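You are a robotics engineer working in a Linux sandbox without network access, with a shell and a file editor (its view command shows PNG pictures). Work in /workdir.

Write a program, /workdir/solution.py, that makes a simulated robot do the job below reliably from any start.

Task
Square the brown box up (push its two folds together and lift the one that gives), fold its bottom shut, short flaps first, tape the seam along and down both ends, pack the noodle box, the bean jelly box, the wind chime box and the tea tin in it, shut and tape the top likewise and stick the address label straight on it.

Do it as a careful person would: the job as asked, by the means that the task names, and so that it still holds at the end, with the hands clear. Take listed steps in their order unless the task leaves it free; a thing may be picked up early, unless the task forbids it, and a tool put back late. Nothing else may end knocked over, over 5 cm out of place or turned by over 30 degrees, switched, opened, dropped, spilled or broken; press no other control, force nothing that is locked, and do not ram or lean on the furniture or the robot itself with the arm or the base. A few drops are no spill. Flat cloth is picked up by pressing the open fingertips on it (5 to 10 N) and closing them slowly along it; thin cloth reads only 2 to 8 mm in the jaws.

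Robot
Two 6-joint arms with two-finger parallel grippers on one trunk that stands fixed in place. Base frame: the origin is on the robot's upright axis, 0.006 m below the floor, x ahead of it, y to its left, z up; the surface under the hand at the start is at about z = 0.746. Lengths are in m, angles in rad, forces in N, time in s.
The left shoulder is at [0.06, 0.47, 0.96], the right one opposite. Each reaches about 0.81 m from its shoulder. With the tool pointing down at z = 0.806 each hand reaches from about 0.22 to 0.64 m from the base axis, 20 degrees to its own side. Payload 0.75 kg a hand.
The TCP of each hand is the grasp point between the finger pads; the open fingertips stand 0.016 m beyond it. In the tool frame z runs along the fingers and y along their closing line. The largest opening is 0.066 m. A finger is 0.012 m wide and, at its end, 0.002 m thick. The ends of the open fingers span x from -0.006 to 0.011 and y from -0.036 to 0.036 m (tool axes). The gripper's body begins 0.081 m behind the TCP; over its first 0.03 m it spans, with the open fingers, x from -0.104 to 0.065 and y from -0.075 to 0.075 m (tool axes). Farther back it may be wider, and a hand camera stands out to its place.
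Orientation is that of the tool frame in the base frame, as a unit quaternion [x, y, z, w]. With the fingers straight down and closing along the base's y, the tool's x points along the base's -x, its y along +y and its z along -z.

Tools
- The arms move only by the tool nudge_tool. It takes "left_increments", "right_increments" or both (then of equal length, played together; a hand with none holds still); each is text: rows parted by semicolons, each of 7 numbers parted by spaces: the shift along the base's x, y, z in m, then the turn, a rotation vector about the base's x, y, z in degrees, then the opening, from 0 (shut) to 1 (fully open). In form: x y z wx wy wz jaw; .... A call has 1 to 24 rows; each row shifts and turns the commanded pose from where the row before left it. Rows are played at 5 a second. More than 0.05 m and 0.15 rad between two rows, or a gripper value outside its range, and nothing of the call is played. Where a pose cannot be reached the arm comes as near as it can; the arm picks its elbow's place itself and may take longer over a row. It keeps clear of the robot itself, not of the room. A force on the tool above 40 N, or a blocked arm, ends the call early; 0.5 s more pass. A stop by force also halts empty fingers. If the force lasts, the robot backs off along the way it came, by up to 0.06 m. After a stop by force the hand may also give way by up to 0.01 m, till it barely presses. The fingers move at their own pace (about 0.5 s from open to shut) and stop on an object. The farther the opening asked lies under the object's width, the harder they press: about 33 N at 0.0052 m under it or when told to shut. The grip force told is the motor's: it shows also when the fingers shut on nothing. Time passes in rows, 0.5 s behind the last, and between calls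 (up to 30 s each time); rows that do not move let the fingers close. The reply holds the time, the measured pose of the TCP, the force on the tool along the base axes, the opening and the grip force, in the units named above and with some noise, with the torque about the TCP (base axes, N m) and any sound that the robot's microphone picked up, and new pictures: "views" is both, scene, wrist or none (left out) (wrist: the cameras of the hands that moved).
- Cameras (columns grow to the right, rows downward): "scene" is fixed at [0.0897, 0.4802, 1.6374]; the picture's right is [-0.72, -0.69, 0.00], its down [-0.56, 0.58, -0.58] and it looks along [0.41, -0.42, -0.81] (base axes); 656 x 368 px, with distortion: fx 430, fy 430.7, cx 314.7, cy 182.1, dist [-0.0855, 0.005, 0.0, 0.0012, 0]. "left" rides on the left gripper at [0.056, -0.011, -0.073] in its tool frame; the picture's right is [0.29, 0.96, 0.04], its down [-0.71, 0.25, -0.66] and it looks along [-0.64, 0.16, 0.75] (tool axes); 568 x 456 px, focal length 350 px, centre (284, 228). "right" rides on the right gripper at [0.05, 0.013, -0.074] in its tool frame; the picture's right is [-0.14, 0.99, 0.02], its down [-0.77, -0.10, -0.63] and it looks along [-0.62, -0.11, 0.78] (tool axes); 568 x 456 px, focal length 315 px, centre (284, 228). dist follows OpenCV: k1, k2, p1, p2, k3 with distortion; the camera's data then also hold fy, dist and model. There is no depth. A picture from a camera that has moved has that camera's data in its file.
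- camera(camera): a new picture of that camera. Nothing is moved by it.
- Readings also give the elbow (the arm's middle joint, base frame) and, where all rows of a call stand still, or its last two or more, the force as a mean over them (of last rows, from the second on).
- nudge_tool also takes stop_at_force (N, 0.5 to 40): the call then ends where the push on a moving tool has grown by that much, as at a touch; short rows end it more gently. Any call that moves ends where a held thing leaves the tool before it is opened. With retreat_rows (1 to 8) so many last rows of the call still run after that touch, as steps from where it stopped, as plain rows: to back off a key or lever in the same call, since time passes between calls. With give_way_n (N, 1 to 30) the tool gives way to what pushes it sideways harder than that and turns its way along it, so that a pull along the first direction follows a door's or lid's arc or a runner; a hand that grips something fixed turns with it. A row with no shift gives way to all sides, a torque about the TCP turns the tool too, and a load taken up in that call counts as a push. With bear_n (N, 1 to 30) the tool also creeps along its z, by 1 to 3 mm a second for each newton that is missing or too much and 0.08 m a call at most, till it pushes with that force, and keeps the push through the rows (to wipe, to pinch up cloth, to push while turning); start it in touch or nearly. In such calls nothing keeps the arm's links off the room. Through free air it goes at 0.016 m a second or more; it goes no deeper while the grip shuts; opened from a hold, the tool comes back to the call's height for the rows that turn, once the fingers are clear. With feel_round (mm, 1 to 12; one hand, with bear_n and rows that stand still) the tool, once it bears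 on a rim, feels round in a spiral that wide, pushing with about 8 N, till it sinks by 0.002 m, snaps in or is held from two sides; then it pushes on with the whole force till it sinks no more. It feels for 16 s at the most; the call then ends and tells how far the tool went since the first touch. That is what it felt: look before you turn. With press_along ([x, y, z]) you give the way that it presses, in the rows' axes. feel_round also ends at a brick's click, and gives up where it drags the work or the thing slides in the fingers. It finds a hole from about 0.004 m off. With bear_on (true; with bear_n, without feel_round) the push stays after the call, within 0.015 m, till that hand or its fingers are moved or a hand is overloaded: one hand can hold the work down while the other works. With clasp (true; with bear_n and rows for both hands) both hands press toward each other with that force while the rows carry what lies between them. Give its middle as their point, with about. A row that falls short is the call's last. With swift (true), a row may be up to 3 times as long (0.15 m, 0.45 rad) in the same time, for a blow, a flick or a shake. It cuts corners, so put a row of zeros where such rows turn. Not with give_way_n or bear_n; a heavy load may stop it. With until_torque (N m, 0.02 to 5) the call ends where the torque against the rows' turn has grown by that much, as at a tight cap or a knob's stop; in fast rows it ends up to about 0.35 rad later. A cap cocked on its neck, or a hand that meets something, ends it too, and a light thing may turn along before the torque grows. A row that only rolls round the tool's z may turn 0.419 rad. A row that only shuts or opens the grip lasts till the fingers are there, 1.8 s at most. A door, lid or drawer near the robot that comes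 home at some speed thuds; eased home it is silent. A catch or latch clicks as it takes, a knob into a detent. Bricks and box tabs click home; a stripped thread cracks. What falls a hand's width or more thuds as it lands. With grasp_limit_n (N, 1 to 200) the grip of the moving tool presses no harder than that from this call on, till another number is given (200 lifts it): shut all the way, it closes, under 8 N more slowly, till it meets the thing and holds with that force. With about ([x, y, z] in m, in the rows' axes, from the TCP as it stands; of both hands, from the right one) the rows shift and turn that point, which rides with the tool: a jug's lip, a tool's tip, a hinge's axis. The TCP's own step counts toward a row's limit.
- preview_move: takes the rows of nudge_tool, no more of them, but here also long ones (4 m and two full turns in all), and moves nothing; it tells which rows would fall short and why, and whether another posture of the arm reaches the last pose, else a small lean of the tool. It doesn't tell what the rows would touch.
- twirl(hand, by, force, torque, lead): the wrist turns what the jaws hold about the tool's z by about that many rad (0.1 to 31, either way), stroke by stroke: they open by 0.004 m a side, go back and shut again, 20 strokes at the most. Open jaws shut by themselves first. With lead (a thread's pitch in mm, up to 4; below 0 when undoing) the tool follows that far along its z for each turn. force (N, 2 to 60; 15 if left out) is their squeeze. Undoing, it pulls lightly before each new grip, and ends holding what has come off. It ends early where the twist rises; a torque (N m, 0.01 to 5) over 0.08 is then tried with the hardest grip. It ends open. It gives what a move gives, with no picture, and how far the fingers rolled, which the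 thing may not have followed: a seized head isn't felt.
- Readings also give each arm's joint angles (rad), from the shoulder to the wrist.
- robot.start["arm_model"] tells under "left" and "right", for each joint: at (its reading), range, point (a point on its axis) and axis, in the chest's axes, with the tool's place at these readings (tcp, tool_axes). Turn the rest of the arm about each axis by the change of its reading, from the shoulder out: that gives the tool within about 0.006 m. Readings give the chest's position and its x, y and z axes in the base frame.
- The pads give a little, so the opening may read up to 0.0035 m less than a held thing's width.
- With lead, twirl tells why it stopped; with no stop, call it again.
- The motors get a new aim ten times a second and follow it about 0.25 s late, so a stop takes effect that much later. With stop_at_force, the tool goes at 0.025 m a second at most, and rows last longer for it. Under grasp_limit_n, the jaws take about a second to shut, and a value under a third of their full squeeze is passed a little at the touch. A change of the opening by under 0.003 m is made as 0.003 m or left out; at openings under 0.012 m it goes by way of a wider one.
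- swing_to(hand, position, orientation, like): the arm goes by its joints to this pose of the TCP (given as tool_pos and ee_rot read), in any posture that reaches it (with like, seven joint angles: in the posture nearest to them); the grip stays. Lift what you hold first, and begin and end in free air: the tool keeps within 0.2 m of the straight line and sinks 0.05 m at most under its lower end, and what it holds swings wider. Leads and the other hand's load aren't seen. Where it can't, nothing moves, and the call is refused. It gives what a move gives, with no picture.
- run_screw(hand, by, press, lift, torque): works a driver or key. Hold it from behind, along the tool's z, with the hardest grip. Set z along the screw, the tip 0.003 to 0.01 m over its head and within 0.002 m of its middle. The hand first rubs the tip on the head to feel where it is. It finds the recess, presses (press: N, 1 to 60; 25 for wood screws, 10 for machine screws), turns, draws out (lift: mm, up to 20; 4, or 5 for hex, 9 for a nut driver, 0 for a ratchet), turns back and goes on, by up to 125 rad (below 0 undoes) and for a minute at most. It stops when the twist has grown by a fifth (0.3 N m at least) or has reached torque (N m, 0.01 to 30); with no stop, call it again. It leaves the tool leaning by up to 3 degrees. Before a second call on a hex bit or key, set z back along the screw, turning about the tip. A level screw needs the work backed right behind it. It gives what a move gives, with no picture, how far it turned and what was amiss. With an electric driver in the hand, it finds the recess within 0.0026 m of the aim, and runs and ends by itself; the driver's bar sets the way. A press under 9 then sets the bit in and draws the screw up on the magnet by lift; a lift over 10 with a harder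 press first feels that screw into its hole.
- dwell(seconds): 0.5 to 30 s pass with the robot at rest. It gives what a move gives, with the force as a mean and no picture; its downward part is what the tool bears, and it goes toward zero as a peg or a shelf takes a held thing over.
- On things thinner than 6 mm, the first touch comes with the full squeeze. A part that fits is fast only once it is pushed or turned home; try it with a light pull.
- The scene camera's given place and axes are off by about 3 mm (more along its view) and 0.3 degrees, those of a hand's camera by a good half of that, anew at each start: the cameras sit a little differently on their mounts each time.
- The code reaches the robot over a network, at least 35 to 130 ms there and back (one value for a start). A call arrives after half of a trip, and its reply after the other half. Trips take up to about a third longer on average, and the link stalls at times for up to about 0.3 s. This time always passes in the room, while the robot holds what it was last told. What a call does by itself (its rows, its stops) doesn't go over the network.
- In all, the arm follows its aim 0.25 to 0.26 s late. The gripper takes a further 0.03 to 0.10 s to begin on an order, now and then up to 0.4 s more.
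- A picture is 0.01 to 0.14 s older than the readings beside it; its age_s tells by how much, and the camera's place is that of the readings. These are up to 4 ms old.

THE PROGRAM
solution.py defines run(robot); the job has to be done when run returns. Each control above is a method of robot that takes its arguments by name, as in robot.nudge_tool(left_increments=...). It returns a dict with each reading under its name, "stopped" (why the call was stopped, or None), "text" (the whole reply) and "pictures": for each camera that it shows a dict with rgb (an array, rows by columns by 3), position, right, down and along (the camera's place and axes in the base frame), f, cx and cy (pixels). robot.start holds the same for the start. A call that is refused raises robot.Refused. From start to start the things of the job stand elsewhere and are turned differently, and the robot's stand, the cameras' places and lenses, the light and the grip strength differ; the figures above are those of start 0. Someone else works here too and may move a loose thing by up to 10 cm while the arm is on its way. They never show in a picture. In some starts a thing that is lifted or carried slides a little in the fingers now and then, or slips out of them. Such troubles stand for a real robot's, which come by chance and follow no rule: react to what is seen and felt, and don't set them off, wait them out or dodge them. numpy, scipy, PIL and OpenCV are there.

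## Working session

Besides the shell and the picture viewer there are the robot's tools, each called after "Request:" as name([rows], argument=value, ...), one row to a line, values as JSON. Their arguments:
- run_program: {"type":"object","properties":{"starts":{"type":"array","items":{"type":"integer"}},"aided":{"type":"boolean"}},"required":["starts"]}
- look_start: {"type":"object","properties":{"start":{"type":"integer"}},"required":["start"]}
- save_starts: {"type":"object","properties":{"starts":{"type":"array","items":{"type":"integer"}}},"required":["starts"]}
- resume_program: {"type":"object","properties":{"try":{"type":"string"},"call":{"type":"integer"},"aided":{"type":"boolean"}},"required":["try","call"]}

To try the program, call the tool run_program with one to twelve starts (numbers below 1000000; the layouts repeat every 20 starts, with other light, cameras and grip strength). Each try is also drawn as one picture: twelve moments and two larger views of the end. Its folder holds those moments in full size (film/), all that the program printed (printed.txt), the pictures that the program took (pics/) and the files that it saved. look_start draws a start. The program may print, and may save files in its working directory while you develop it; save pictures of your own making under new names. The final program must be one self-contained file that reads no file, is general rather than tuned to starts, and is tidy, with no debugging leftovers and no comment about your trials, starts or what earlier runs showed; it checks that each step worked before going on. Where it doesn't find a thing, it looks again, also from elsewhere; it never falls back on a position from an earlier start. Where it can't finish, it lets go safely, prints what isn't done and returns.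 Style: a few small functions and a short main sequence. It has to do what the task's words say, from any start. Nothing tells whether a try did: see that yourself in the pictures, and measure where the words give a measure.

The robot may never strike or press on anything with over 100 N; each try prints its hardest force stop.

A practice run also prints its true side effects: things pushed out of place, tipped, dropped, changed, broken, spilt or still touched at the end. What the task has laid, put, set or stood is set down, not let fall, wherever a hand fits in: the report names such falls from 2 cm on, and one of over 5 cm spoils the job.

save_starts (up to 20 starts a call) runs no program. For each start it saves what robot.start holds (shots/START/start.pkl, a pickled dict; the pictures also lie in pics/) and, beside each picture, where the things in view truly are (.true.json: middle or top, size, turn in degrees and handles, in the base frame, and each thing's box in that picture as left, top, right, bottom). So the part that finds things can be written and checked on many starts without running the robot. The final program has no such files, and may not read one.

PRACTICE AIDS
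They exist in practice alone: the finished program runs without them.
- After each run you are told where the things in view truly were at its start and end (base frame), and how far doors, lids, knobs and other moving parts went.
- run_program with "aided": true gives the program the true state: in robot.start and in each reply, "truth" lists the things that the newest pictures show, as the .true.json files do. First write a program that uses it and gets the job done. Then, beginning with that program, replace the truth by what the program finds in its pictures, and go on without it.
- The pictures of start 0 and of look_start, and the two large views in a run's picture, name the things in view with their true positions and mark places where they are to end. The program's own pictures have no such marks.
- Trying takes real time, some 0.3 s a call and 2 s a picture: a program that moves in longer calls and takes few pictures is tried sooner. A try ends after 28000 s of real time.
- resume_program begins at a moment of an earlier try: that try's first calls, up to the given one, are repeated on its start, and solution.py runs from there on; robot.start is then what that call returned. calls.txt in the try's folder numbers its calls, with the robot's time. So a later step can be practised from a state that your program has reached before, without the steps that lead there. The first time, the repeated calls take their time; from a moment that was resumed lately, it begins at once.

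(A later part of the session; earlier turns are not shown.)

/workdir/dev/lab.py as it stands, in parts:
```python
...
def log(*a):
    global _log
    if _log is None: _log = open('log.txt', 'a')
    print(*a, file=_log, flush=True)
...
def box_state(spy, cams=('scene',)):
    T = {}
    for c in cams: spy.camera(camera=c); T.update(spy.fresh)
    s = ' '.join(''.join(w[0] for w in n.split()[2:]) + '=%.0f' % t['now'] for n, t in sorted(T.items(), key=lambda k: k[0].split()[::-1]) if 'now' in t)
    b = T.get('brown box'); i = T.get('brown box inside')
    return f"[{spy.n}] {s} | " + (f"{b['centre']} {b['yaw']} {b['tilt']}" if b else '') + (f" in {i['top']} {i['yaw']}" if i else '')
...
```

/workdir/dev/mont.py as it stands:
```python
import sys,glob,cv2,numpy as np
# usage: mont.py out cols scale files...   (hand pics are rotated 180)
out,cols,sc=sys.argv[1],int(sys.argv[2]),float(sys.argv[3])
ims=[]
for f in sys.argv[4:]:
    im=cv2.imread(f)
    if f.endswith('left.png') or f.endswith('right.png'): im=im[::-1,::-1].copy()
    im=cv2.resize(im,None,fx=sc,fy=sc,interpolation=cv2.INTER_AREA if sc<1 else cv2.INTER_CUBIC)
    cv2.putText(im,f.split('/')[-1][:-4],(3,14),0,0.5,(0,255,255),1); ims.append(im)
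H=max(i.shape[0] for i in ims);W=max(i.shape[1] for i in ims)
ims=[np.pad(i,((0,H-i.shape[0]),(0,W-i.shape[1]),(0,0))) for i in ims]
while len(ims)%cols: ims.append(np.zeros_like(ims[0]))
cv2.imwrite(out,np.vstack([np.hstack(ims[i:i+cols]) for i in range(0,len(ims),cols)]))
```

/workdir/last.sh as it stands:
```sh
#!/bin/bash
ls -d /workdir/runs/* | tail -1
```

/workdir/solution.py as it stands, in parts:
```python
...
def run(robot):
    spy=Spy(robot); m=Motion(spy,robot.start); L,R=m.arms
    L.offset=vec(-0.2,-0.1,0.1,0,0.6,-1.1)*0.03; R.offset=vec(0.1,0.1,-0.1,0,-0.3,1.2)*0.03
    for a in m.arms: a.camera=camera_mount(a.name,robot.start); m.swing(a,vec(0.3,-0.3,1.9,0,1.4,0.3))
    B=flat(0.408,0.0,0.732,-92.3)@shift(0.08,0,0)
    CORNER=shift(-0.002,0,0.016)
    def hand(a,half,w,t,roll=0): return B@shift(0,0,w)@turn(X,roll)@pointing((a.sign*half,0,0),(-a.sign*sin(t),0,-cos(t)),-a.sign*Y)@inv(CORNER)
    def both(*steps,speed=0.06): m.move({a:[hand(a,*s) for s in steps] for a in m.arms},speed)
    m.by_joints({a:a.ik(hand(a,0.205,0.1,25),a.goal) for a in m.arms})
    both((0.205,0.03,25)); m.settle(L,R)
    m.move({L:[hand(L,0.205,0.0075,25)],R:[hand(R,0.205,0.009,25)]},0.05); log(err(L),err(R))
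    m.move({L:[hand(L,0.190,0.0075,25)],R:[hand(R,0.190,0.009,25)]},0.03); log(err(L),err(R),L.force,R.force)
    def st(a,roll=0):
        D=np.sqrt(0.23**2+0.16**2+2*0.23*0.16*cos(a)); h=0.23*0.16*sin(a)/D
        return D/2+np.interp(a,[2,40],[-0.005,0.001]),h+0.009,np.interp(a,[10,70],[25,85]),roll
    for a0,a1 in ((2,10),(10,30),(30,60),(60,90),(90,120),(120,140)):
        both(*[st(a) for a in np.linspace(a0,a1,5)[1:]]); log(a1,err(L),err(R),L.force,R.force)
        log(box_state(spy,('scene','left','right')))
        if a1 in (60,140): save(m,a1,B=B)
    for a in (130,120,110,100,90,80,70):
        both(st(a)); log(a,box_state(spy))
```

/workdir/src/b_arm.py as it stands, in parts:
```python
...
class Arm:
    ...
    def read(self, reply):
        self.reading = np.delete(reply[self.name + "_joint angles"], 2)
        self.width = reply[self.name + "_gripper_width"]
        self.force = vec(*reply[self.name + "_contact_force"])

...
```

```bash
cd /workdir; D=$(./last.sh); sed 's/[a-z][bt]f=-\?0 //g' $D/log.txt;  python3 dev/mont.py tmp/a.png 6 0.45 $(ls $D/pics/*.png | tail -n +7 | head -18)
```

```text
[-0.8 -0.3 -0.6] [-0.4 -1.5 -0.5]
[ 2.5  4.2 -0.1] [ 0.6 -4.7 -1.8] [-10.9  12.6   5. ] [-10.2  -8.5   5.9]
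10 [ 0.5  1.3 -3.9] [-0.2 -1.9 -2. ] [ 7.6 -4.7 -9.7] [ 5.5  1.9 -9.6]
[10] bw=178 lw=2 rw=2 | [0.407, -0.001, 0.734] -93.0 0 in [0.362, 0.001, 0.815] -93.0
30 [ 0.9 -0.6 -1.5] [ 0.7 -0.3 -0.7] [ 9.7 -8.  -8. ] [2.3 1.8 4.4]
[14] bw=178 lw=2 rw=2 | [0.407, -0.001, 0.734] -93.0 0 in [0.362, 0.001, 0.815] -93.0
60 [-0.5  0.  -0.1] [-0.4  0.5 -0.8] [-8.4  3.   6.6] [-8.7  0.   6.7]
[18] bw=178 lw=2 rw=2 | [0.407, -0.001, 0.734] -93.0 0 in [0.362, 0.001, 0.815] -93.0
CKPT 60 011_start7 call 19 t 19.3
90 [-1.7  0.8 -1.6] [ 1.3 -0.  -1.2] [-2.9  3.3 -7.2] [  8.5  -1.2 -10.6]
[23] bw=178 lw=2 |  in [0.362, 0.001, 0.815] -93.0
120 [-1.   1.1 -3.3] [-0.6  0.1 -0.1] [-2.6  3.7 -8.5] [-2.7 -1.6 -8.4]
[27] bw=178 lw=2 |  in [0.362, 0.001, 0.815] -93.0
140 [-0.7  1.1  0.5] [-0.2  1.  -0.7] [-10.9   9.8   5.1] [-9.1 -5.   5.2]
[31] bw=178 lw=2 |  in [0.362, 0.001, 0.815] -93.0
CKPT 140 011_start7 call 32 t 26.3
130 [34] bw=178 lw=2 |  in [0.362, 0.001, 0.815] -93.0
120 [36] bw=178 lw=2 |  in [0.362, 0.001, 0.815] -93.0
110 [38] bw=178 lw=2 |  in [0.362, 0.001, 0.815] -93.0
100 [40] bw=178 lw=2 |  in [0.362, 0.001, 0.815] -93.0
90 [42] bw=178 lw=2 |  in [0.362, 0.001, 0.815] -93.0
80 [44] bw=178 lw=2 |  in [0.362, 0.001, 0.815] -93.0
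70 [46] bw=178 lw=2 |  in [0.362, 0.001, 0.815] -93.0
```

View /workdir/tmp/a.png

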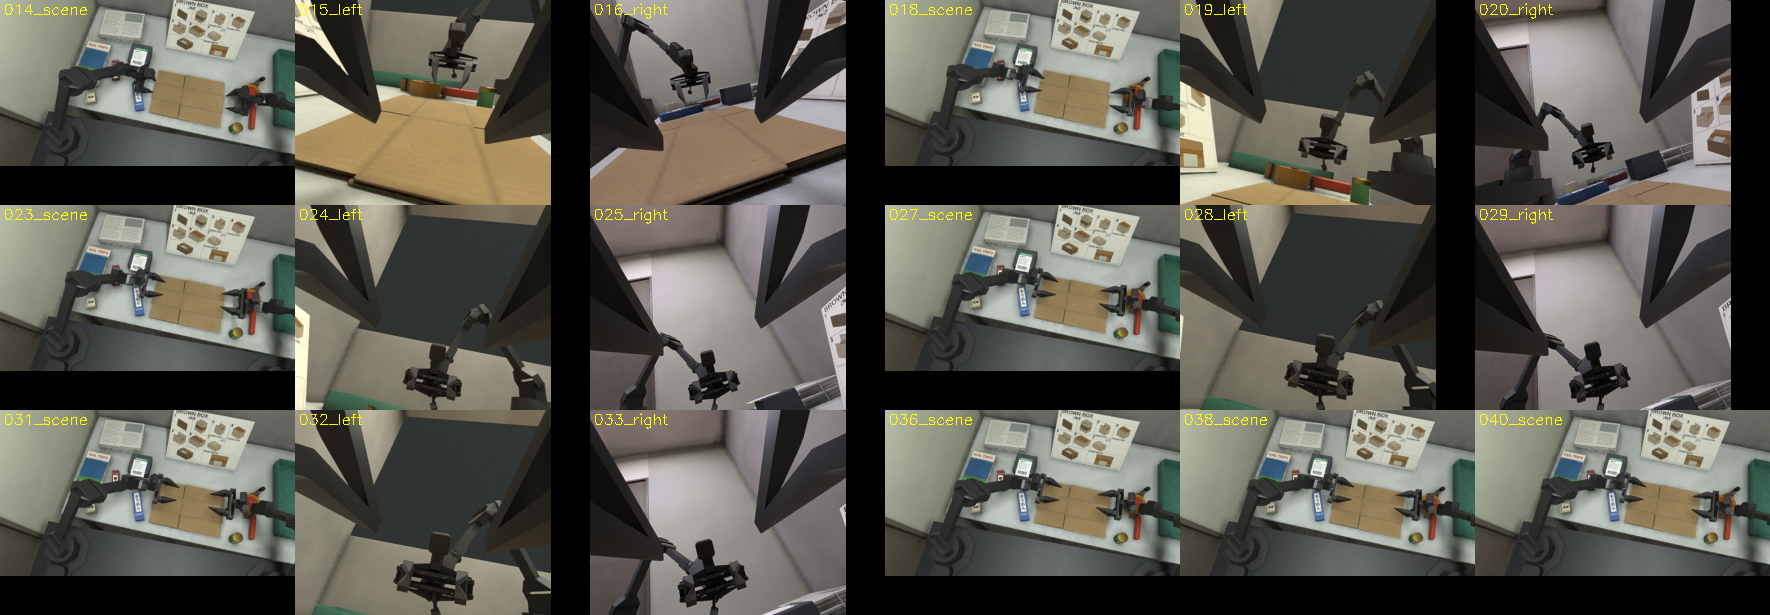

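```bash
cd /workdir; python3 - <<'EOF'
s=open('solution.py').read()
s=s.replace("hand(L,0.205,0.0075,25)","hand(L,0.202,0.004,20)").replace("hand(R,0.205,0.009,25)","hand(R,0.205,0.008,20)")
s=s.replace("hand(L,0.190,0.0075,25)","hand(L,0.185,0.004,20)").replace("hand(R,0.190,0.009,25)","hand(R,0.185,0.008,20)")
s=s.replace("[2,40],[-0.005,0.001]),h+0.009,np.interp(a,[10,70],[25,85])","[10,50],[-0.010,-0.001]),h+0.005,np.interp(a,[20,80],[20,85])")
s=s.replace("log(box_state(spy,('scene','left','right')))","log(box_state(spy,('scene','left','right')[:3 if a1>50 else 1]))")
open('solution.py','w').write(s)
EOF
```

```text
(no output)
```

Request:
run_program(starts=[7], aided=true)

```text
start 7: the program ran to its end; ended at 35 s after 42 calls; force stops 0; side effects: none; picture: runs/012_start7/film.png
truly, at the start (base frame, m): brown box middle [0.408, 0.0, 0.734], turned -92.0 degrees; noodle box middle [0.359, 0.19, 0.747], turned -71.0 degrees; brown box inside top [0.363, 0.002, 0.815], turned -92.0 degrees; bean jelly box middle [0.491, 0.348, 0.746], turned 104.0 degrees; wind chime box middle [0.297, 0.438, 0.758], turned -158.0 degrees; tea tin middle [0.269, -0.338, 0.766], turned -99.0 degrees; address label middle [0.567, 0.223, 0.807], turned -92.0 degrees; brown box back wall middle [0.401, -0.16, 0.743], turned to 178.0 degrees (shut 90.0, open 0.0); brown box back top flap middle [0.493, -0.164, 0.743], turned to 0.0 degrees (shut 90.0, open 0.0); brown box back bottom flap middle [0.31, -0.156, 0.743], turned to 0.0 degrees (shut 90.0, open 0.0); brown box left wall middle [0.409, 0.035, 0.74], turned to 2.0 degrees (shut 90.0, open 0.0); brown box front top flap middle [0.499, -0.004, 0.734], turned to 0.0 degrees (shut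 90.0, open 0.0); brown box front bottom flap middle [0.317, 0.003, 0.734], turned to 0.0 degrees (shut 90.0, open 0.0); brown box left top flap middle [0.497, 0.031, 0.74], turned to 0.0 degrees (shut 90.0, open 0.0); brown box left bottom flap middle [0.322, 0.038, 0.74], turned to 0.0 degrees (shut 90.0, open 0.0); red tape gun middle [0.432, -0.417, 0.761], turned -4.0 degrees
truly, at the end (base frame, m): brown box middle [0.42, -0.018, 0.734], turned -92.0 degrees; noodle box middle [0.359, 0.19, 0.747], turned -71.0 degrees; bean jelly box middle [0.491, 0.348, 0.746], turned 104.0 degrees; wind chime box middle [0.297, 0.438, 0.758], turned -158.0 degrees; tea tin middle [0.269, -0.338, 0.766], turned -99.0 degrees; address label middle [0.567, 0.223, 0.807], turned -92.0 degrees; brown box left wall middle [0.423, 0.075, 0.813], turned to 72.9 degrees (shut 90.0, open 0.0); brown box left bottom flap middle [0.336, 0.078, 0.813], turned to 0.0 degrees (shut 90.0, open 0.0); brown box left top flap middle [0.511, 0.072, 0.813], turned to 0.0 degrees (shut 90.0, open 0.0); brown box right wall middle [0.415, -0.159, 0.812], turned to 72.9 degrees (shut 90.0, open 0.0); brown box right bottom flap middle [0.328, -0.155, 0.811], turned to 0.5 degrees (shut 90.0, open 0.0); brown box right top flap middle [0.502, -0.162, 0.811], turned to 0.0 degrees (shut 90.0, open 0.0); brown box back wall middle [0.418, -0.065, 0.89], turned to 107.1 degrees (shut 90.0, open 0.0); brown box front bottom flap middle [0.329, -0.015, 0.734], turned to 0.1 degrees (shut 90.0, open 0.0); brown box back bottom flap middle [0.327, -0.062, 0.89], turned to 0.1 degrees (shut 90.0, open 0.0); brown box front top flap middle [0.511, -0.022, 0.734], turned to 0.0 degrees (shut 90.0, open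 0.0)
truly, parts that move: brown box back wall turns from 90 (shut) to 0 (open) degrees: 178 at the start, 45 to 178 on the way, 107.1 at the end; brown box back top flap turns from 90 (shut) to 0 (open) degrees: 0 at the start, 0 to 0.1 on the way, 0.1 at the end; brown box back bottom flap turns from 90 (shut) to 0 (open) degrees: 0 at the start, 0 to 0.1 on the way, 0.1 at the end; brown box left wall turns from 90 (shut) to 0 (open) degrees: 2 at the start, 2 to 135 on the way, 72.9 at the end; brown box front top flap turns from 90 (shut) to 0 (open) degrees: 0 at the start, 0 to 0.2 on the way, 0 at the end; brown box front bottom flap turns from 90 (shut) to 0 (open) degrees: 0 at the start, 0 to 0.1 on the way, 0.1 at the end; brown box left top flap turns from 90 (shut) to 0 (open) degrees: 0 at the start, 0 to 0 on the way, 0 at the end; brown box left bottom flap turns from 90 (shut) to 0 (open) degrees: 0 at the start, 0 to 0 on the way, 0 at the end
```

```bash
cd /workdir; D=$(./last.sh); sed 's/[a-z][bt]f=-\?0 //g' $D/log.txt;  python3 dev/mont.py tmp/a.png 6 0.45 $(ls $D/pics/*.png | tail -n +6 | head -12)
```

```text
[0.2 0.2 1.3] [ 0.2 -1.3 -0.3]
[3.1 8.  1.8] [  0.1 -10.1  -3.5] [-18.1  23.   14.8] [-10.6 -14.    6.2]
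10 [  2.3  10.7 -11.6] [-0.4 -7.8 -5. ] [-0.5  9.3 -9.9] [ 0.3 -8.  -9.4]
[8] bw=178 lw=2 | [0.408, 0.0, 0.739] -92.0 1 in [0.364, 0.003, 0.822] -92.0
30 [ 3.8  9.8 -9.5] [ 0.5 -7.3 -5.1] [15.1 -2.4 -8.2] [10.7 -4.4 -9.8]
[10] bw=161 lw=19 | [0.409, -0.002, 0.76] -93.0 7 in [0.364, -0.009, 0.841] -93.0
60 [ 2.1  2.8 -1.1] [ 0.5 -2.  -1.6] [ 4.9 -1.   4.1] [-0.9 -2.4  4.3]
[14] bw=122 lw=58 rw=58 | [0.409, -0.015, 0.781] -93.0 23 in [0.363, -0.045, 0.856] -93.0
CKPT 60 012_start7 call 15 t 18.9
90 [ 4.   4.9 -2.2] [ 1.8 -2.7 -1. ] [-3.   6.9 -6.3] [ 4.4 -3.8 -9.1]
[19] bw=91 lw=89 rw=89 | [0.419, -0.034, 0.798] -93.0 34
120 [ 2.9  4.3 -3.2] [-1.2 -0.9 -1.1] [-1.1  5.1 -8.3] [-3.  -4.4 -8.8]
[23] bw=59 lw=121 rw=121 | [0.417, -0.064, 0.81] -93.0 42
140 [10.6 12.5 -2.2] [ 4.6 -8.9 -2.2] [-10.7  26.6   6.3] [-11.5 -20.5   6.4]
[27] bw=45 lw=135 rw=135 | [0.424, -0.082, 0.812] -93.0 43 in [0.376, -0.135, 0.871] -93.0
CKPT 140 012_start7 call 28 t 26.4
130 [30] bw=47 lw=133 rw=133 | [0.415, -0.081, 0.812] -92.0 43 in [0.37, -0.135, 0.872] -92.0
120 [32] bw=57 lw=123 rw=123 | [0.418, -0.069, 0.81] -93.0 41 in [0.372, -0.121, 0.872] -93.0
110 [34] bw=68 lw=112 rw=112 | [0.418, -0.058, 0.806] -92.0 39 in [0.372, -0.108, 0.87] -92.0
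100 [36] bw=78 lw=102 rw=102 | [0.419, -0.048, 0.803] -92.0 37
90 [38] bw=88 lw=92 rw=92 | [0.419, -0.041, 0.794] -92.0 32 in [0.373, -0.082, 0.863] -92.0
80 [40] bw=107 lw=73 rw=73 | [0.42, -0.018, 0.734] -92.0 0
70 [42] bw=107 lw=73 rw=73 | [0.42, -0.018, 0.734] -92.0 0
```

View /workdir/tmp/a.png

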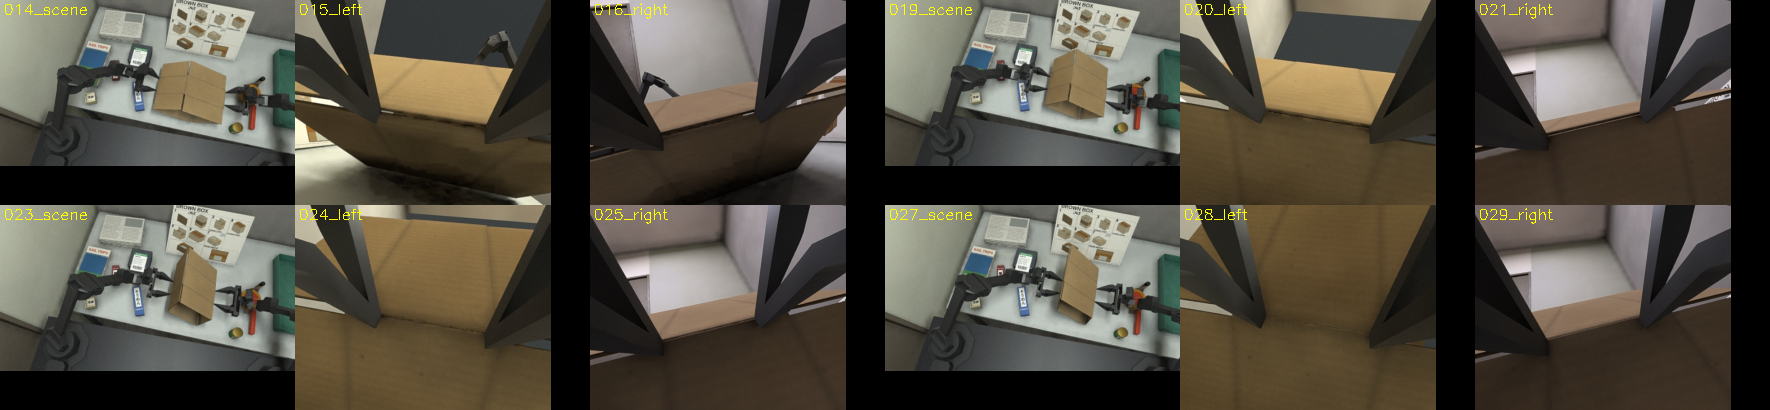

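```bash
cd /workdir && ls . src dev tmp runs && cat src/a_geom.py src/b_arm.py src/c_view.py
```

```text
.:
ckpt
dev
last.sh
pics
runs
shots
solution.py
src
start0
tmp

dev:
__pycache__
base.py
lab.py
mont.py
mot0.py
vis0.py

runs:
002_start1
003_start0
004_start0
005_start4
005_start7
006_start7
007_start7
008_start7
009_start7
010_start7
011_start7
012_start7

src:
a_geom.py
b_arm.py
c_view.py

tmp:
a.png
b.png
camerr.py
errfit.py
f3.py
f4.py
f5.py
f6.py
fric.py
fric2.py
pnp.py
pnp4.pkl
pnp7.pkl
truth.txt
import itertools

import cv2
import numpy as np
from scipy.ndimage import gaussian_filter1d
from scipy.optimize import least_squares
from scipy.spatial.transform import Rotation

# ---------------------------------------------------------------- geometry

X, Y, Z = np.eye(3)


class Trouble(Exception):
    """A step did not work."""


def vec(*values):
    return np.array(values, float)


def norm(v):
    return float(np.linalg.norm(v))


def unit(v):
    return np.asarray(v, float) / norm(v)


def rot(rotation_vector):
    return cv2.Rodrigues(np.asarray(rotation_vector, float))[0]


def rotvec(R):
    return Rotation.from_matrix(R[:3, :3]).as_rotvec()


def pose(p=(0, 0, 0), R=np.eye(3)):
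    T = np.eye(4)
    T[:3, :3], T[:3, 3] = R, p
    return T


def shift(*p):
    return pose(np.ravel(p))


def turn(axis, degrees, about=(0, 0, 0)):
    R = rot(unit(axis) * np.radians(degrees))
    return pose(about - R @ np.asarray(about, float), R)


def flat(x, y, z, yaw):
    """The pose of a thing that lies level, turned by yaw degrees."""
    return shift(x, y, z) @ turn(Z, yaw)


def yaw_of(T):
    return float(np.degrees(np.arctan2(T[1, 0], T[0, 0])))


def wrap(degrees, period=360):
    return (degrees + period / 2) % period - period / 2


def inv(T):
    return pose(-T[:3, :3].T @ T[:3, 3], T[:3, :3].T)


def apply(T, points):
    return np.asarray(points, float) @ T[:3, :3].T + T[:3, 3]


def pointing(p, z, y):
    """The pose at p with its z axis along z and its y axis as near to y as can be."""
    z = unit(z)
    x = unit(np.cross(y, z))
    return pose(p, np.column_stack([x, np.cross(z, x), z]))


def blend(A, B, t):
    return pose(A[:3, 3] * (1 - t) + B[:3, 3] * t, rot(rotvec(B @ inv(A)) * t) @ A[:3, :3])


def apart(A, B):
    """Distance and angle between two poses."""
    return norm(A[:3, 3] - B[:3, 3]), norm(rotvec(B @ inv(A)))


def sin(degrees):
    return np.sin(np.radians(degrees))


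def cos(degrees):
    return np.cos(np.radians(degrees))


# ---------------------------------------------------------------- arms

UPPER_ARM, FOREARM, HAND, CRANK = 0.3059, 0.300, 0.200, 0.1965
JOINT_LOW = vec(-3.0, -1.78, 0.06, -3.0, -1.8, -3.0)
JOINT_HIGH = vec(3.0, 1.19, 3.05, 3.0, 2.15, 3.0)
FRICTION = vec(0.002, 0.016, 0.005, 0.002, 0.003, 0.003)
FULL_OPENING = 0.066
TIP = shift(0.003, 0, 0.016)


class Arm:
    """Kinematics and state of one arm. Joint angles are the true ones unless named otherwise."""

    def __init__(self, name, start):
        self.name = name
        self.sign = -1.0 if name == "left" else 1.0
        self.shoulder = np.add(start["chest position"], start["arm_model"][name]["point"][1])
        self.offset = np.zeros(6)  # true joint angles less their readings
        self.trim = np.zeros(6)  # lasting difference between reading and command
        self.lead = np.zeros(6)  # how far the command runs ahead to overcome friction
        self.jaw = 1.0
        self.read(start)
        self.goal = self.q
        self.command = self.fk(self.reading)

    def read(self, reply):
        self.reading = np.delete(reply[self.name + "_joint angles"], 2)
        self.width = reply[self.name + "_gripper_width"]
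        self.force = vec(*reply[self.name + "_contact_force"])

    @property
    def q(self):
        return self.reading + self.offset

    @property
    def at(self):
        """Where the tool is."""
        return self.fk(self.q)

    @property
    def aim(self):
        """Where the tool was last sent."""
        return self.fk(self.goal)

    def links(self, q):
        """Elbow, wrist and tool pose."""
        base = rot(Z * self.sign * q[0])
        elbow = self.shoulder + (base @ rot(Y * (q[1] + CRANK)))[:, 2] * UPPER_ARM
        fore = base @ rot(Y * (q[1] + q[2]))
        wrist = elbow + fore[:, 2] * FOREARM
        R = fore @ rot(Z * self.sign * q[3]) @ rot(Y * q[4]) @ rot(Z * self.sign * q[5])
        return elbow, wrist, pose(wrist + R[:, 2] * HAND, R)

    def fk(self, q):
        return self.links(q)[2]

    def postures(self, T):
        """All joint angles that put the tool at T."""
        w = T[:3, 3] - T[:3, 2] * HAND - self.shoulder
        d = norm(w)
        if not 0.12 < d < UPPER_ARM + FOREARM - 0.006:
            return []
        yaw, lean = np.arctan2(w[1], w[0]), np.arctan2(np.hypot(w[0], w[1]), w[2])
        upper = lean - np.arccos((UPPER_ARM ** 2 + d * d - FOREARM ** 2) / (2 * UPPER_ARM * d)) - CRANK
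        fore = lean + np.arccos((FOREARM ** 2 + d * d - UPPER_ARM ** 2) / (2 * FOREARM * d))
        M = (rot(Z * yaw) @ rot(Y * fore)).T @ T[:3, :3]
        both = [vec(self.sign * yaw, upper, fore - upper, self.sign * np.arctan2(k * M[1, 2], k * M[0, 2]),
                    k * np.arccos(np.clip(M[2, 2], -1, 1)), self.sign * np.arctan2(k * M[2, 1], -k * M[2, 0]))
                for k in (1, -1)]
        return [q for q in both if np.all(JOINT_LOW < q - self.offset) and np.all(q - self.offset < JOINT_HIGH)]

    def ik(self, T, near):
        found = self.postures(T)
        if not found:
            raise Trouble(f"the {self.name} hand cannot reach {T[:3, 3].round(3)}")
        return min(found, key=lambda q: np.abs(q - near).sum())

    def sag(self, q):
        """How far the joints give under the arm's own weight."""
        elbow, wrist, T = self.links(q)
        out = rot(Z * self.sign * q[0]) @ X
        hand, fore = T[:3, 3] - wrist, unit(wrist - elbow)
        pitch_axis = T[:3, :3] @ rot(-Z * self.sign * q[5]) @ Y
        a, b, c = (elbow - self.shoulder) @ out, (wrist - elbow) @ out, hand @ out
        return vec(0, 0.088 * a + 0.03 * b + 0.025 * c - 0.005, 0.023 * b,
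                   -0.044 * self.sign * np.cross(fore, hand)[2], -0.018 * np.cross(pitch_axis, hand)[2], 0)

    def step_to(self, q):
        """Make q the goal and return the command that brings the arm there."""
        self.lead = np.clip(self.lead + 4 * (q - self.goal), -FRICTION, FRICTION)
        self.goal = q
        return self.fk(q - self.offset + self.lead - self.sag(q) - self.trim)


def row_text(A, B, jaw):
    return " ".join(f"{v:.6f}" for v in (*(B - A)[:3, 3], *np.degrees(rotvec(B @ inv(A))), jaw))


class Motion:
    """Moves both arms."""

    def __init__(self, robot, start):
        self.robot = robot
        self.left, self.right = self.arms = Arm("left", start), Arm("right", start)
        self.reply = start

    def other(self, arm):
        return self.right if arm is self.left else self.left

    def take(self, reply):
        self.reply = reply
        for arm in self.arms:
            arm.read(reply)

    def swing(self, arm, q):
        """Go to q through free air; this also makes the commanded pose known."""
        T = arm.step_to(q)
        self.take(self.robot.swing_to(hand=arm.name, position=T[:3, 3].tolist(),
                                      orientation=Rotation.from_matrix(T[:3, :3]).as_quat().tolist(),
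                                      like=np.insert(q - arm.offset, 2, 0).tolist()))
        arm.command = T

    def play(self, paths, **options):
        """Follow joint paths of equal length, one for each arm that moves."""
        rows = {arm: [] for arm in paths}
        for step in zip(*paths.values()):
            targets = {arm: arm.step_to(q) for arm, q in zip(paths, step)}
            parts = max(int(max(vec(*apart(arm.command, T)) / (0.048, 0.145))) + 1 for arm, T in targets.items())
            for arm, T in targets.items():
                way = [blend(arm.command, T, k / parts) for k in range(parts + 1)]
                rows[arm] += [row_text(A, B, arm.jaw) for A, B in zip(way, way[1:])]
                arm.command = T
        count = len(next(iter(rows.values())))
        for chunk in np.array_split(np.arange(count), (count + 23) // 24):
            texts = {arm.name + "_increments": ";".join(rows[arm][k] for k in chunk) for arm in paths}
            self.take(self.robot.nudge_tool(**texts, **options))
            if self.reply["stopped"] or "short" in self.reply["text"]:
                raise Trouble(f"a move was cut short: {self.reply['stopped']}")

    def plan(self, ways, speed=0.12, start=None):
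        """Joint paths along straight lines through the given poses, the arms keeping in step."""
        paths = {arm: [(start or {}).get(arm, arm.goal)] for arm in ways}
        for targets in zip(*ways.values()):
            legs = {arm: (arm.fk(paths[arm][-1]), T) for arm, T in zip(ways, targets)}
            parts = max(int(max(vec(*apart(*leg)) / (speed / 5, min(speed * 1.2, 0.13)))) + 1 for leg in legs.values())
            for arm, leg in legs.items():
                for k in range(parts):
                    q = arm.ik(blend(*leg, (k + 1) / parts), paths[arm][-1])
                    if np.abs(q - paths[arm][-1]).max() > 0.6:
                        raise Trouble(f"the {arm.name} wrist would flip")
                    paths[arm].append(q)
        return {arm: path[1:] for arm, path in paths.items()}

    def move(self, ways, speed=0.12):
        self.play(self.plan(ways, speed))

    def go(self, arm, *way, speed=0.12):
        self.move({arm: way}, speed)

    def by_joints(self, goals, speed=0.2):
        parts = 1
        for arm, q in goals.items():
            way = [arm.fk(k) for k in np.linspace(arm.goal, q, 9)]
            longest = np.max([apart(A, B) for A, B in zip(way, way[1:])], axis=0) * 8
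            parts = max(parts, *(longest / (speed / 5, 0.14)), np.abs(q - arm.goal).max() / 0.2)
        self.play({arm: np.linspace(arm.goal, q, int(parts) + 2)[1:] for arm, q in goals.items()})

    def settle(self, *arms):
        """In free air, take out what is left between goal and reading."""
        for _ in range(3):
            off = [arm for arm in arms if max(vec(*apart(arm.at, arm.aim)) / (0.0015, 0.008)) > 1]
            if not off:
                return
            for arm in off:
                error = arm.q - arm.goal
                arm.trim = arm.trim + 0.8 * error
                arm.lead = np.clip(arm.lead - 4 * error, -FRICTION, FRICTION)
            self.play({arm: [arm.goal] for arm in off})

    def set_jaw(self, arm, width, force=None, rows=1):
        arm.jaw = float(np.clip(width / FULL_OPENING, 0, 1))
        self.play({arm: [arm.goal] * rows}, **({"grasp_limit_n": force} if force else {}))


# ---------------------------------------------------------------- pictures


class View:
    """A picture with its camera. For a hand camera the pose follows the arm's calibration."""

    def __init__(self, picture, arm=None):
        self.rgb = np.asarray(picture["rgb"]).astype(np.float32)
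        self.height, self.width = self.rgb.shape[:2]
        self.f = vec(picture["f"], picture.get("fy", picture["f"]))
        self.c = vec(picture["cx"], picture["cy"]) - 0.5
        self.dist = np.array(picture.get("dist", np.zeros(5)), float)
        self.T = camera_pose(picture)
        self.arm = arm
        if arm:
            self.reading = arm.ik(self.T @ inv(arm.camera), arm.reading) if arm.postures(self.T @ inv(arm.camera)) else arm.reading
            self.opening = arm.width
            self.update()

    def update(self):
        self.T = self.arm.fk(self.reading + self.arm.offset) @ self.arm.camera

    def project(self, points, T=None):
        v = apply(inv(self.T if T is None else T), points)
        depth = np.maximum(v[..., 2], 1e-3)
        x, y = v[..., 0] / depth, v[..., 1] / depth
        k1, k2, p1, p2, k3 = self.dist
        r2 = np.minimum(x * x + y * y, 2.0)
        gain = 1 + r2 * (k1 + r2 * (k2 + r2 * k3))
        return np.stack([x * gain + 2 * p1 * x * y + p2 * (r2 + 2 * x * x),
                         y * gain + p1 * (r2 + 2 * y * y) + 2 * p2 * x * y], -1) * self.f + self.c

    def rays(self, pixels):
        K = np.array([[self.f[0], 0, self.c[0]], [0, self.f[1], self.c[1]], [0, 0, 1]])
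        xy = cv2.undistortPoints(np.asarray(pixels, float).reshape(-1, 1, 2), K, self.dist).reshape(-1, 2)
        return np.c_[xy, np.ones(len(xy))] @ self.T[:3, :3].T

    def on_level(self, pixels, z):
        rays = self.rays(pixels)
        return self.T[:3, 3] + rays * (z - self.T[2, 3]) / rays[:, 2:]

    def sample(self, pixels, image=None):
        """Values at a grid of pixels, NaN outside the picture."""
        grid = np.clip(pixels, -9, 9999).astype(np.float32)
        return cv2.remap(self.rgb if image is None else image, grid[..., 0], grid[..., 1], cv2.INTER_LINEAR,
                         borderValue=(np.nan,) * 3)


def camera_pose(picture):
    axes = np.column_stack([picture["right"], picture["down"], picture["along"]])
    return pose(picture["position"], Rotation.from_matrix(axes).as_matrix())


def camera_mount(name, reply):
    """The hand camera's pose in the tool frame."""
    tool = pose(reply[name + "_tool_pos"], Rotation.from_quat(reply[name + "_ee_rot"]).as_matrix())
    return inv(tool) @ camera_pose(reply["pictures"][name])
```

```bash
cd /workdir && cat dev/lab.py solution.py dev/mont.py last.sh
```

```text
"""Development helpers: loads src/*.py into this namespace, logs, truth."""
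import glob, pickle, sys, traceback
for _f in sorted(glob.glob('/workdir/src/*.py')):
    exec(compile(open(_f).read(), _f, 'exec'))
np.set_printoptions(precision=3, suppress=True, linewidth=200)
_log = None
def log(*a):
    global _log
    if _log is None: _log = open('log.txt', 'a')
    print(*a, file=_log, flush=True)
STD = ('clock','left_','right_','chest','left joints','right joints')
class Spy:
    """Counts calls and logs anything unusual in replies."""
    def __init__(s, robot, n=0): s._r = robot; s.n = n; s.start = robot.start; s.Refused = robot.Refused; s.truth = {}
    def __getattr__(s, name):
        def call(**kw):
            s.n += 1
            r = getattr(s._r, name)(**kw)
            extra = [l for l in r['text'].split('\n') if not l.startswith(STD) and l != 'taken']
            if extra: log('  #', s.n, name, extra)
            if r['pictures'] and 'truth' in r: s.fresh = {t['name']: t for t in r['truth']}; s.truth.update(s.fresh)
            return r
        return call
def box_state(spy, cams=('scene',)):
    T = {}
    for c in cams: spy.camera(camera=c); T.update(spy.fresh)
    s = ' '.join(''.join(w[0] for w in n.split()[2:]) + '=%.0f' % t['now'] for n, t in sorted(T.items(), key=lambda k: k[0].split()[::-1]) if 'now' in t)
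    b = T.get('brown box'); i = T.get('brown box inside')
    return f"[{spy.n}] {s} | " + (f"{b['centre']} {b['yaw']} {b['tilt']}" if b else '') + (f" in {i['top']} {i['yaw']}" if i else '')
def err(arm): return ((arm.at - arm.aim)[:3, 3] * 1000).round(1)
def ortho(v, T, xr, yr, res=0.0004, grid=0.02):
    """Picture resampled on the xy plane of pose T, x to the right and y up, with a grid."""
    xs = np.arange(*xr, res); ys = np.arange(*yr, res)[::-1]
    G = np.stack([*np.meshgrid(xs, ys), np.zeros((len(ys), len(xs)))], -1)
    im = np.nan_to_num(v.sample(v.project(apply(T, G)))).astype(np.uint8)[..., ::-1].copy()
    if grid:
        o = im.copy()
        for g in np.arange(np.ceil(xr[0]/grid), xr[1]/grid) * grid:
            c = int((g - xr[0]) / res); cv2.line(o, (c, 0), (c, len(ys)), (0, 255, 0) if abs(g) > 1e-6 else (0, 0, 255))
        for g in np.arange(np.ceil(yr[0]/grid), yr[1]/grid) * grid:
            r = int((ys[0] - g) / res); cv2.line(o, (0, r), (len(xs), r), (0, 255, 0) if abs(g) > 1e-6 else (0, 0, 255))
        im = cv2.addWeighted(im, 0.7, o, 0.3, 0)
        for g in np.arange(np.ceil(xr[0]/grid), xr[1]/grid) * grid: cv2.putText(im, '%d' % round(g*1000), (int((g - xr[0]) / res) + 1, 10), 0, 0.35, (0, 0, 255))
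        for g in np.arange(np.ceil(yr[0]/grid), yr[1]/grid) * grid: cv2.putText(im, '%d' % round(g*1000), (1, int((ys[0] - g) / res) - 1), 0, 0.35, (0, 0, 255))
    return im
import os
def save(m, name, **extra):
    """Checkpoint: resume with resume_program(try, call=n)."""
    spy = m.robot; m.take(spy.dwell(seconds=0.5)); m.robot = None
    os.makedirs('/workdir/ckpt', exist_ok=True)
    pickle.dump((m, spy.n, spy.truth, extra), open('/workdir/ckpt/%s.pkl' % key(m.reply), 'wb')); m.robot = spy
    log('CKPT', name, os.path.basename(os.getcwd()), 'call', spy.n, 't', m.reply['clock'])
def key(r): return '%.1f_%.4f_%.4f' % (r['clock'], sum(r['left_tool_pos']), sum(r['right_tool_pos']))
def load(robot):
    k = vec(*map(float, key(robot.start).split('_')))
    f = min(glob.glob('/workdir/ckpt/*.pkl'), key=lambda f: norm((vec(*map(float, os.path.basename(f)[:-4].split('_'))) - k) * (0.001, 1, 1)))
    m, n, truth, extra = pickle.load(open(f, 'rb')); m.robot = Spy(robot, n); m.robot.truth = truth
    if key(robot.start) != os.path.basename(f)[:-4]: log('loaded', f, key(robot.start))
    m.take(robot.start)
    return m, m.robot, extra
def guard(f):
    def run(robot):
        try: f(robot)
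        except Exception: log(''.join(traceback.format_exc().splitlines(True)[-7:]))
    return run
def tip(B,p,z,y): return B@pointing(p,z,y)@inv(TIP)
import sys; sys.path.insert(0,'/workdir/dev')
from lab import *
@guard
def run(robot):
    spy=Spy(robot); m=Motion(spy,robot.start); L,R=m.arms
    L.offset=vec(-0.2,-0.1,0.1,0,0.6,-1.1)*0.03; R.offset=vec(0.1,0.1,-0.1,0,-0.3,1.2)*0.03
    for a in m.arms: a.camera=camera_mount(a.name,robot.start); m.swing(a,vec(0.3,-0.3,1.9,0,1.4,0.3))
    B=flat(0.408,0.0,0.732,-92.3)@shift(0.08,0,0)
    CORNER=shift(-0.002,0,0.016)
    def hand(a,half,w,t,roll=0): return B@shift(0,0,w)@turn(X,roll)@pointing((a.sign*half,0,0),(-a.sign*sin(t),0,-cos(t)),-a.sign*Y)@inv(CORNER)
    def both(*steps,speed=0.06): m.move({a:[hand(a,*s) for s in steps] for a in m.arms},speed)
    m.by_joints({a:a.ik(hand(a,0.205,0.1,25),a.goal) for a in m.arms})
    both((0.205,0.03,25)); m.settle(L,R)
    m.move({L:[hand(L,0.202,0.004,20)],R:[hand(R,0.205,0.008,20)]},0.05); log(err(L),err(R))
    m.move({L:[hand(L,0.185,0.004,20)],R:[hand(R,0.185,0.008,20)]},0.03); log(err(L),err(R),L.force,R.force)
    def st(a,roll=0):
        D=np.sqrt(0.23**2+0.16**2+2*0.23*0.16*cos(a)); h=0.23*0.16*sin(a)/D
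        return D/2+np.interp(a,[10,50],[-0.010,-0.001]),h+0.005,np.interp(a,[20,80],[20,85]),roll
    for a0,a1 in ((2,10),(10,30),(30,60),(60,90),(90,120),(120,140)):
        both(*[st(a) for a in np.linspace(a0,a1,5)[1:]]); log(a1,err(L),err(R),L.force,R.force)
        log(box_state(spy,('scene','left','right')[:3 if a1>50 else 1]))
        if a1 in (60,140): save(m,a1,B=B)
    for a in (130,120,110,100,90,80,70):
        both(st(a)); log(a,box_state(spy))
import sys,glob,cv2,numpy as np
# usage: mont.py out cols scale files...   (hand pics are rotated 180)
out,cols,sc=sys.argv[1],int(sys.argv[2]),float(sys.argv[3])
ims=[]
for f in sys.argv[4:]:
    im=cv2.imread(f)
    if f.endswith('left.png') or f.endswith('right.png'): im=im[::-1,::-1].copy()
    im=cv2.resize(im,None,fx=sc,fy=sc,interpolation=cv2.INTER_AREA if sc<1 else cv2.INTER_CUBIC)
    cv2.putText(im,f.split('/')[-1][:-4],(3,14),0,0.5,(0,255,255),1); ims.append(im)
H=max(i.shape[0] for i in ims);W=max(i.shape[1] for i in ims)
ims=[np.pad(i,((0,H-i.shape[0]),(0,W-i.shape[1]),(0,0))) for i in ims]
while len(ims)%cols: ims.append(np.zeros_like(ims[0]))
cv2.imwrite(out,np.vstack([np.hstack(ims[i:i+cols]) for i in range(0,len(ims),cols)]))
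#!/bin/bash
ls -d /workdir/runs/* | tail -1
```

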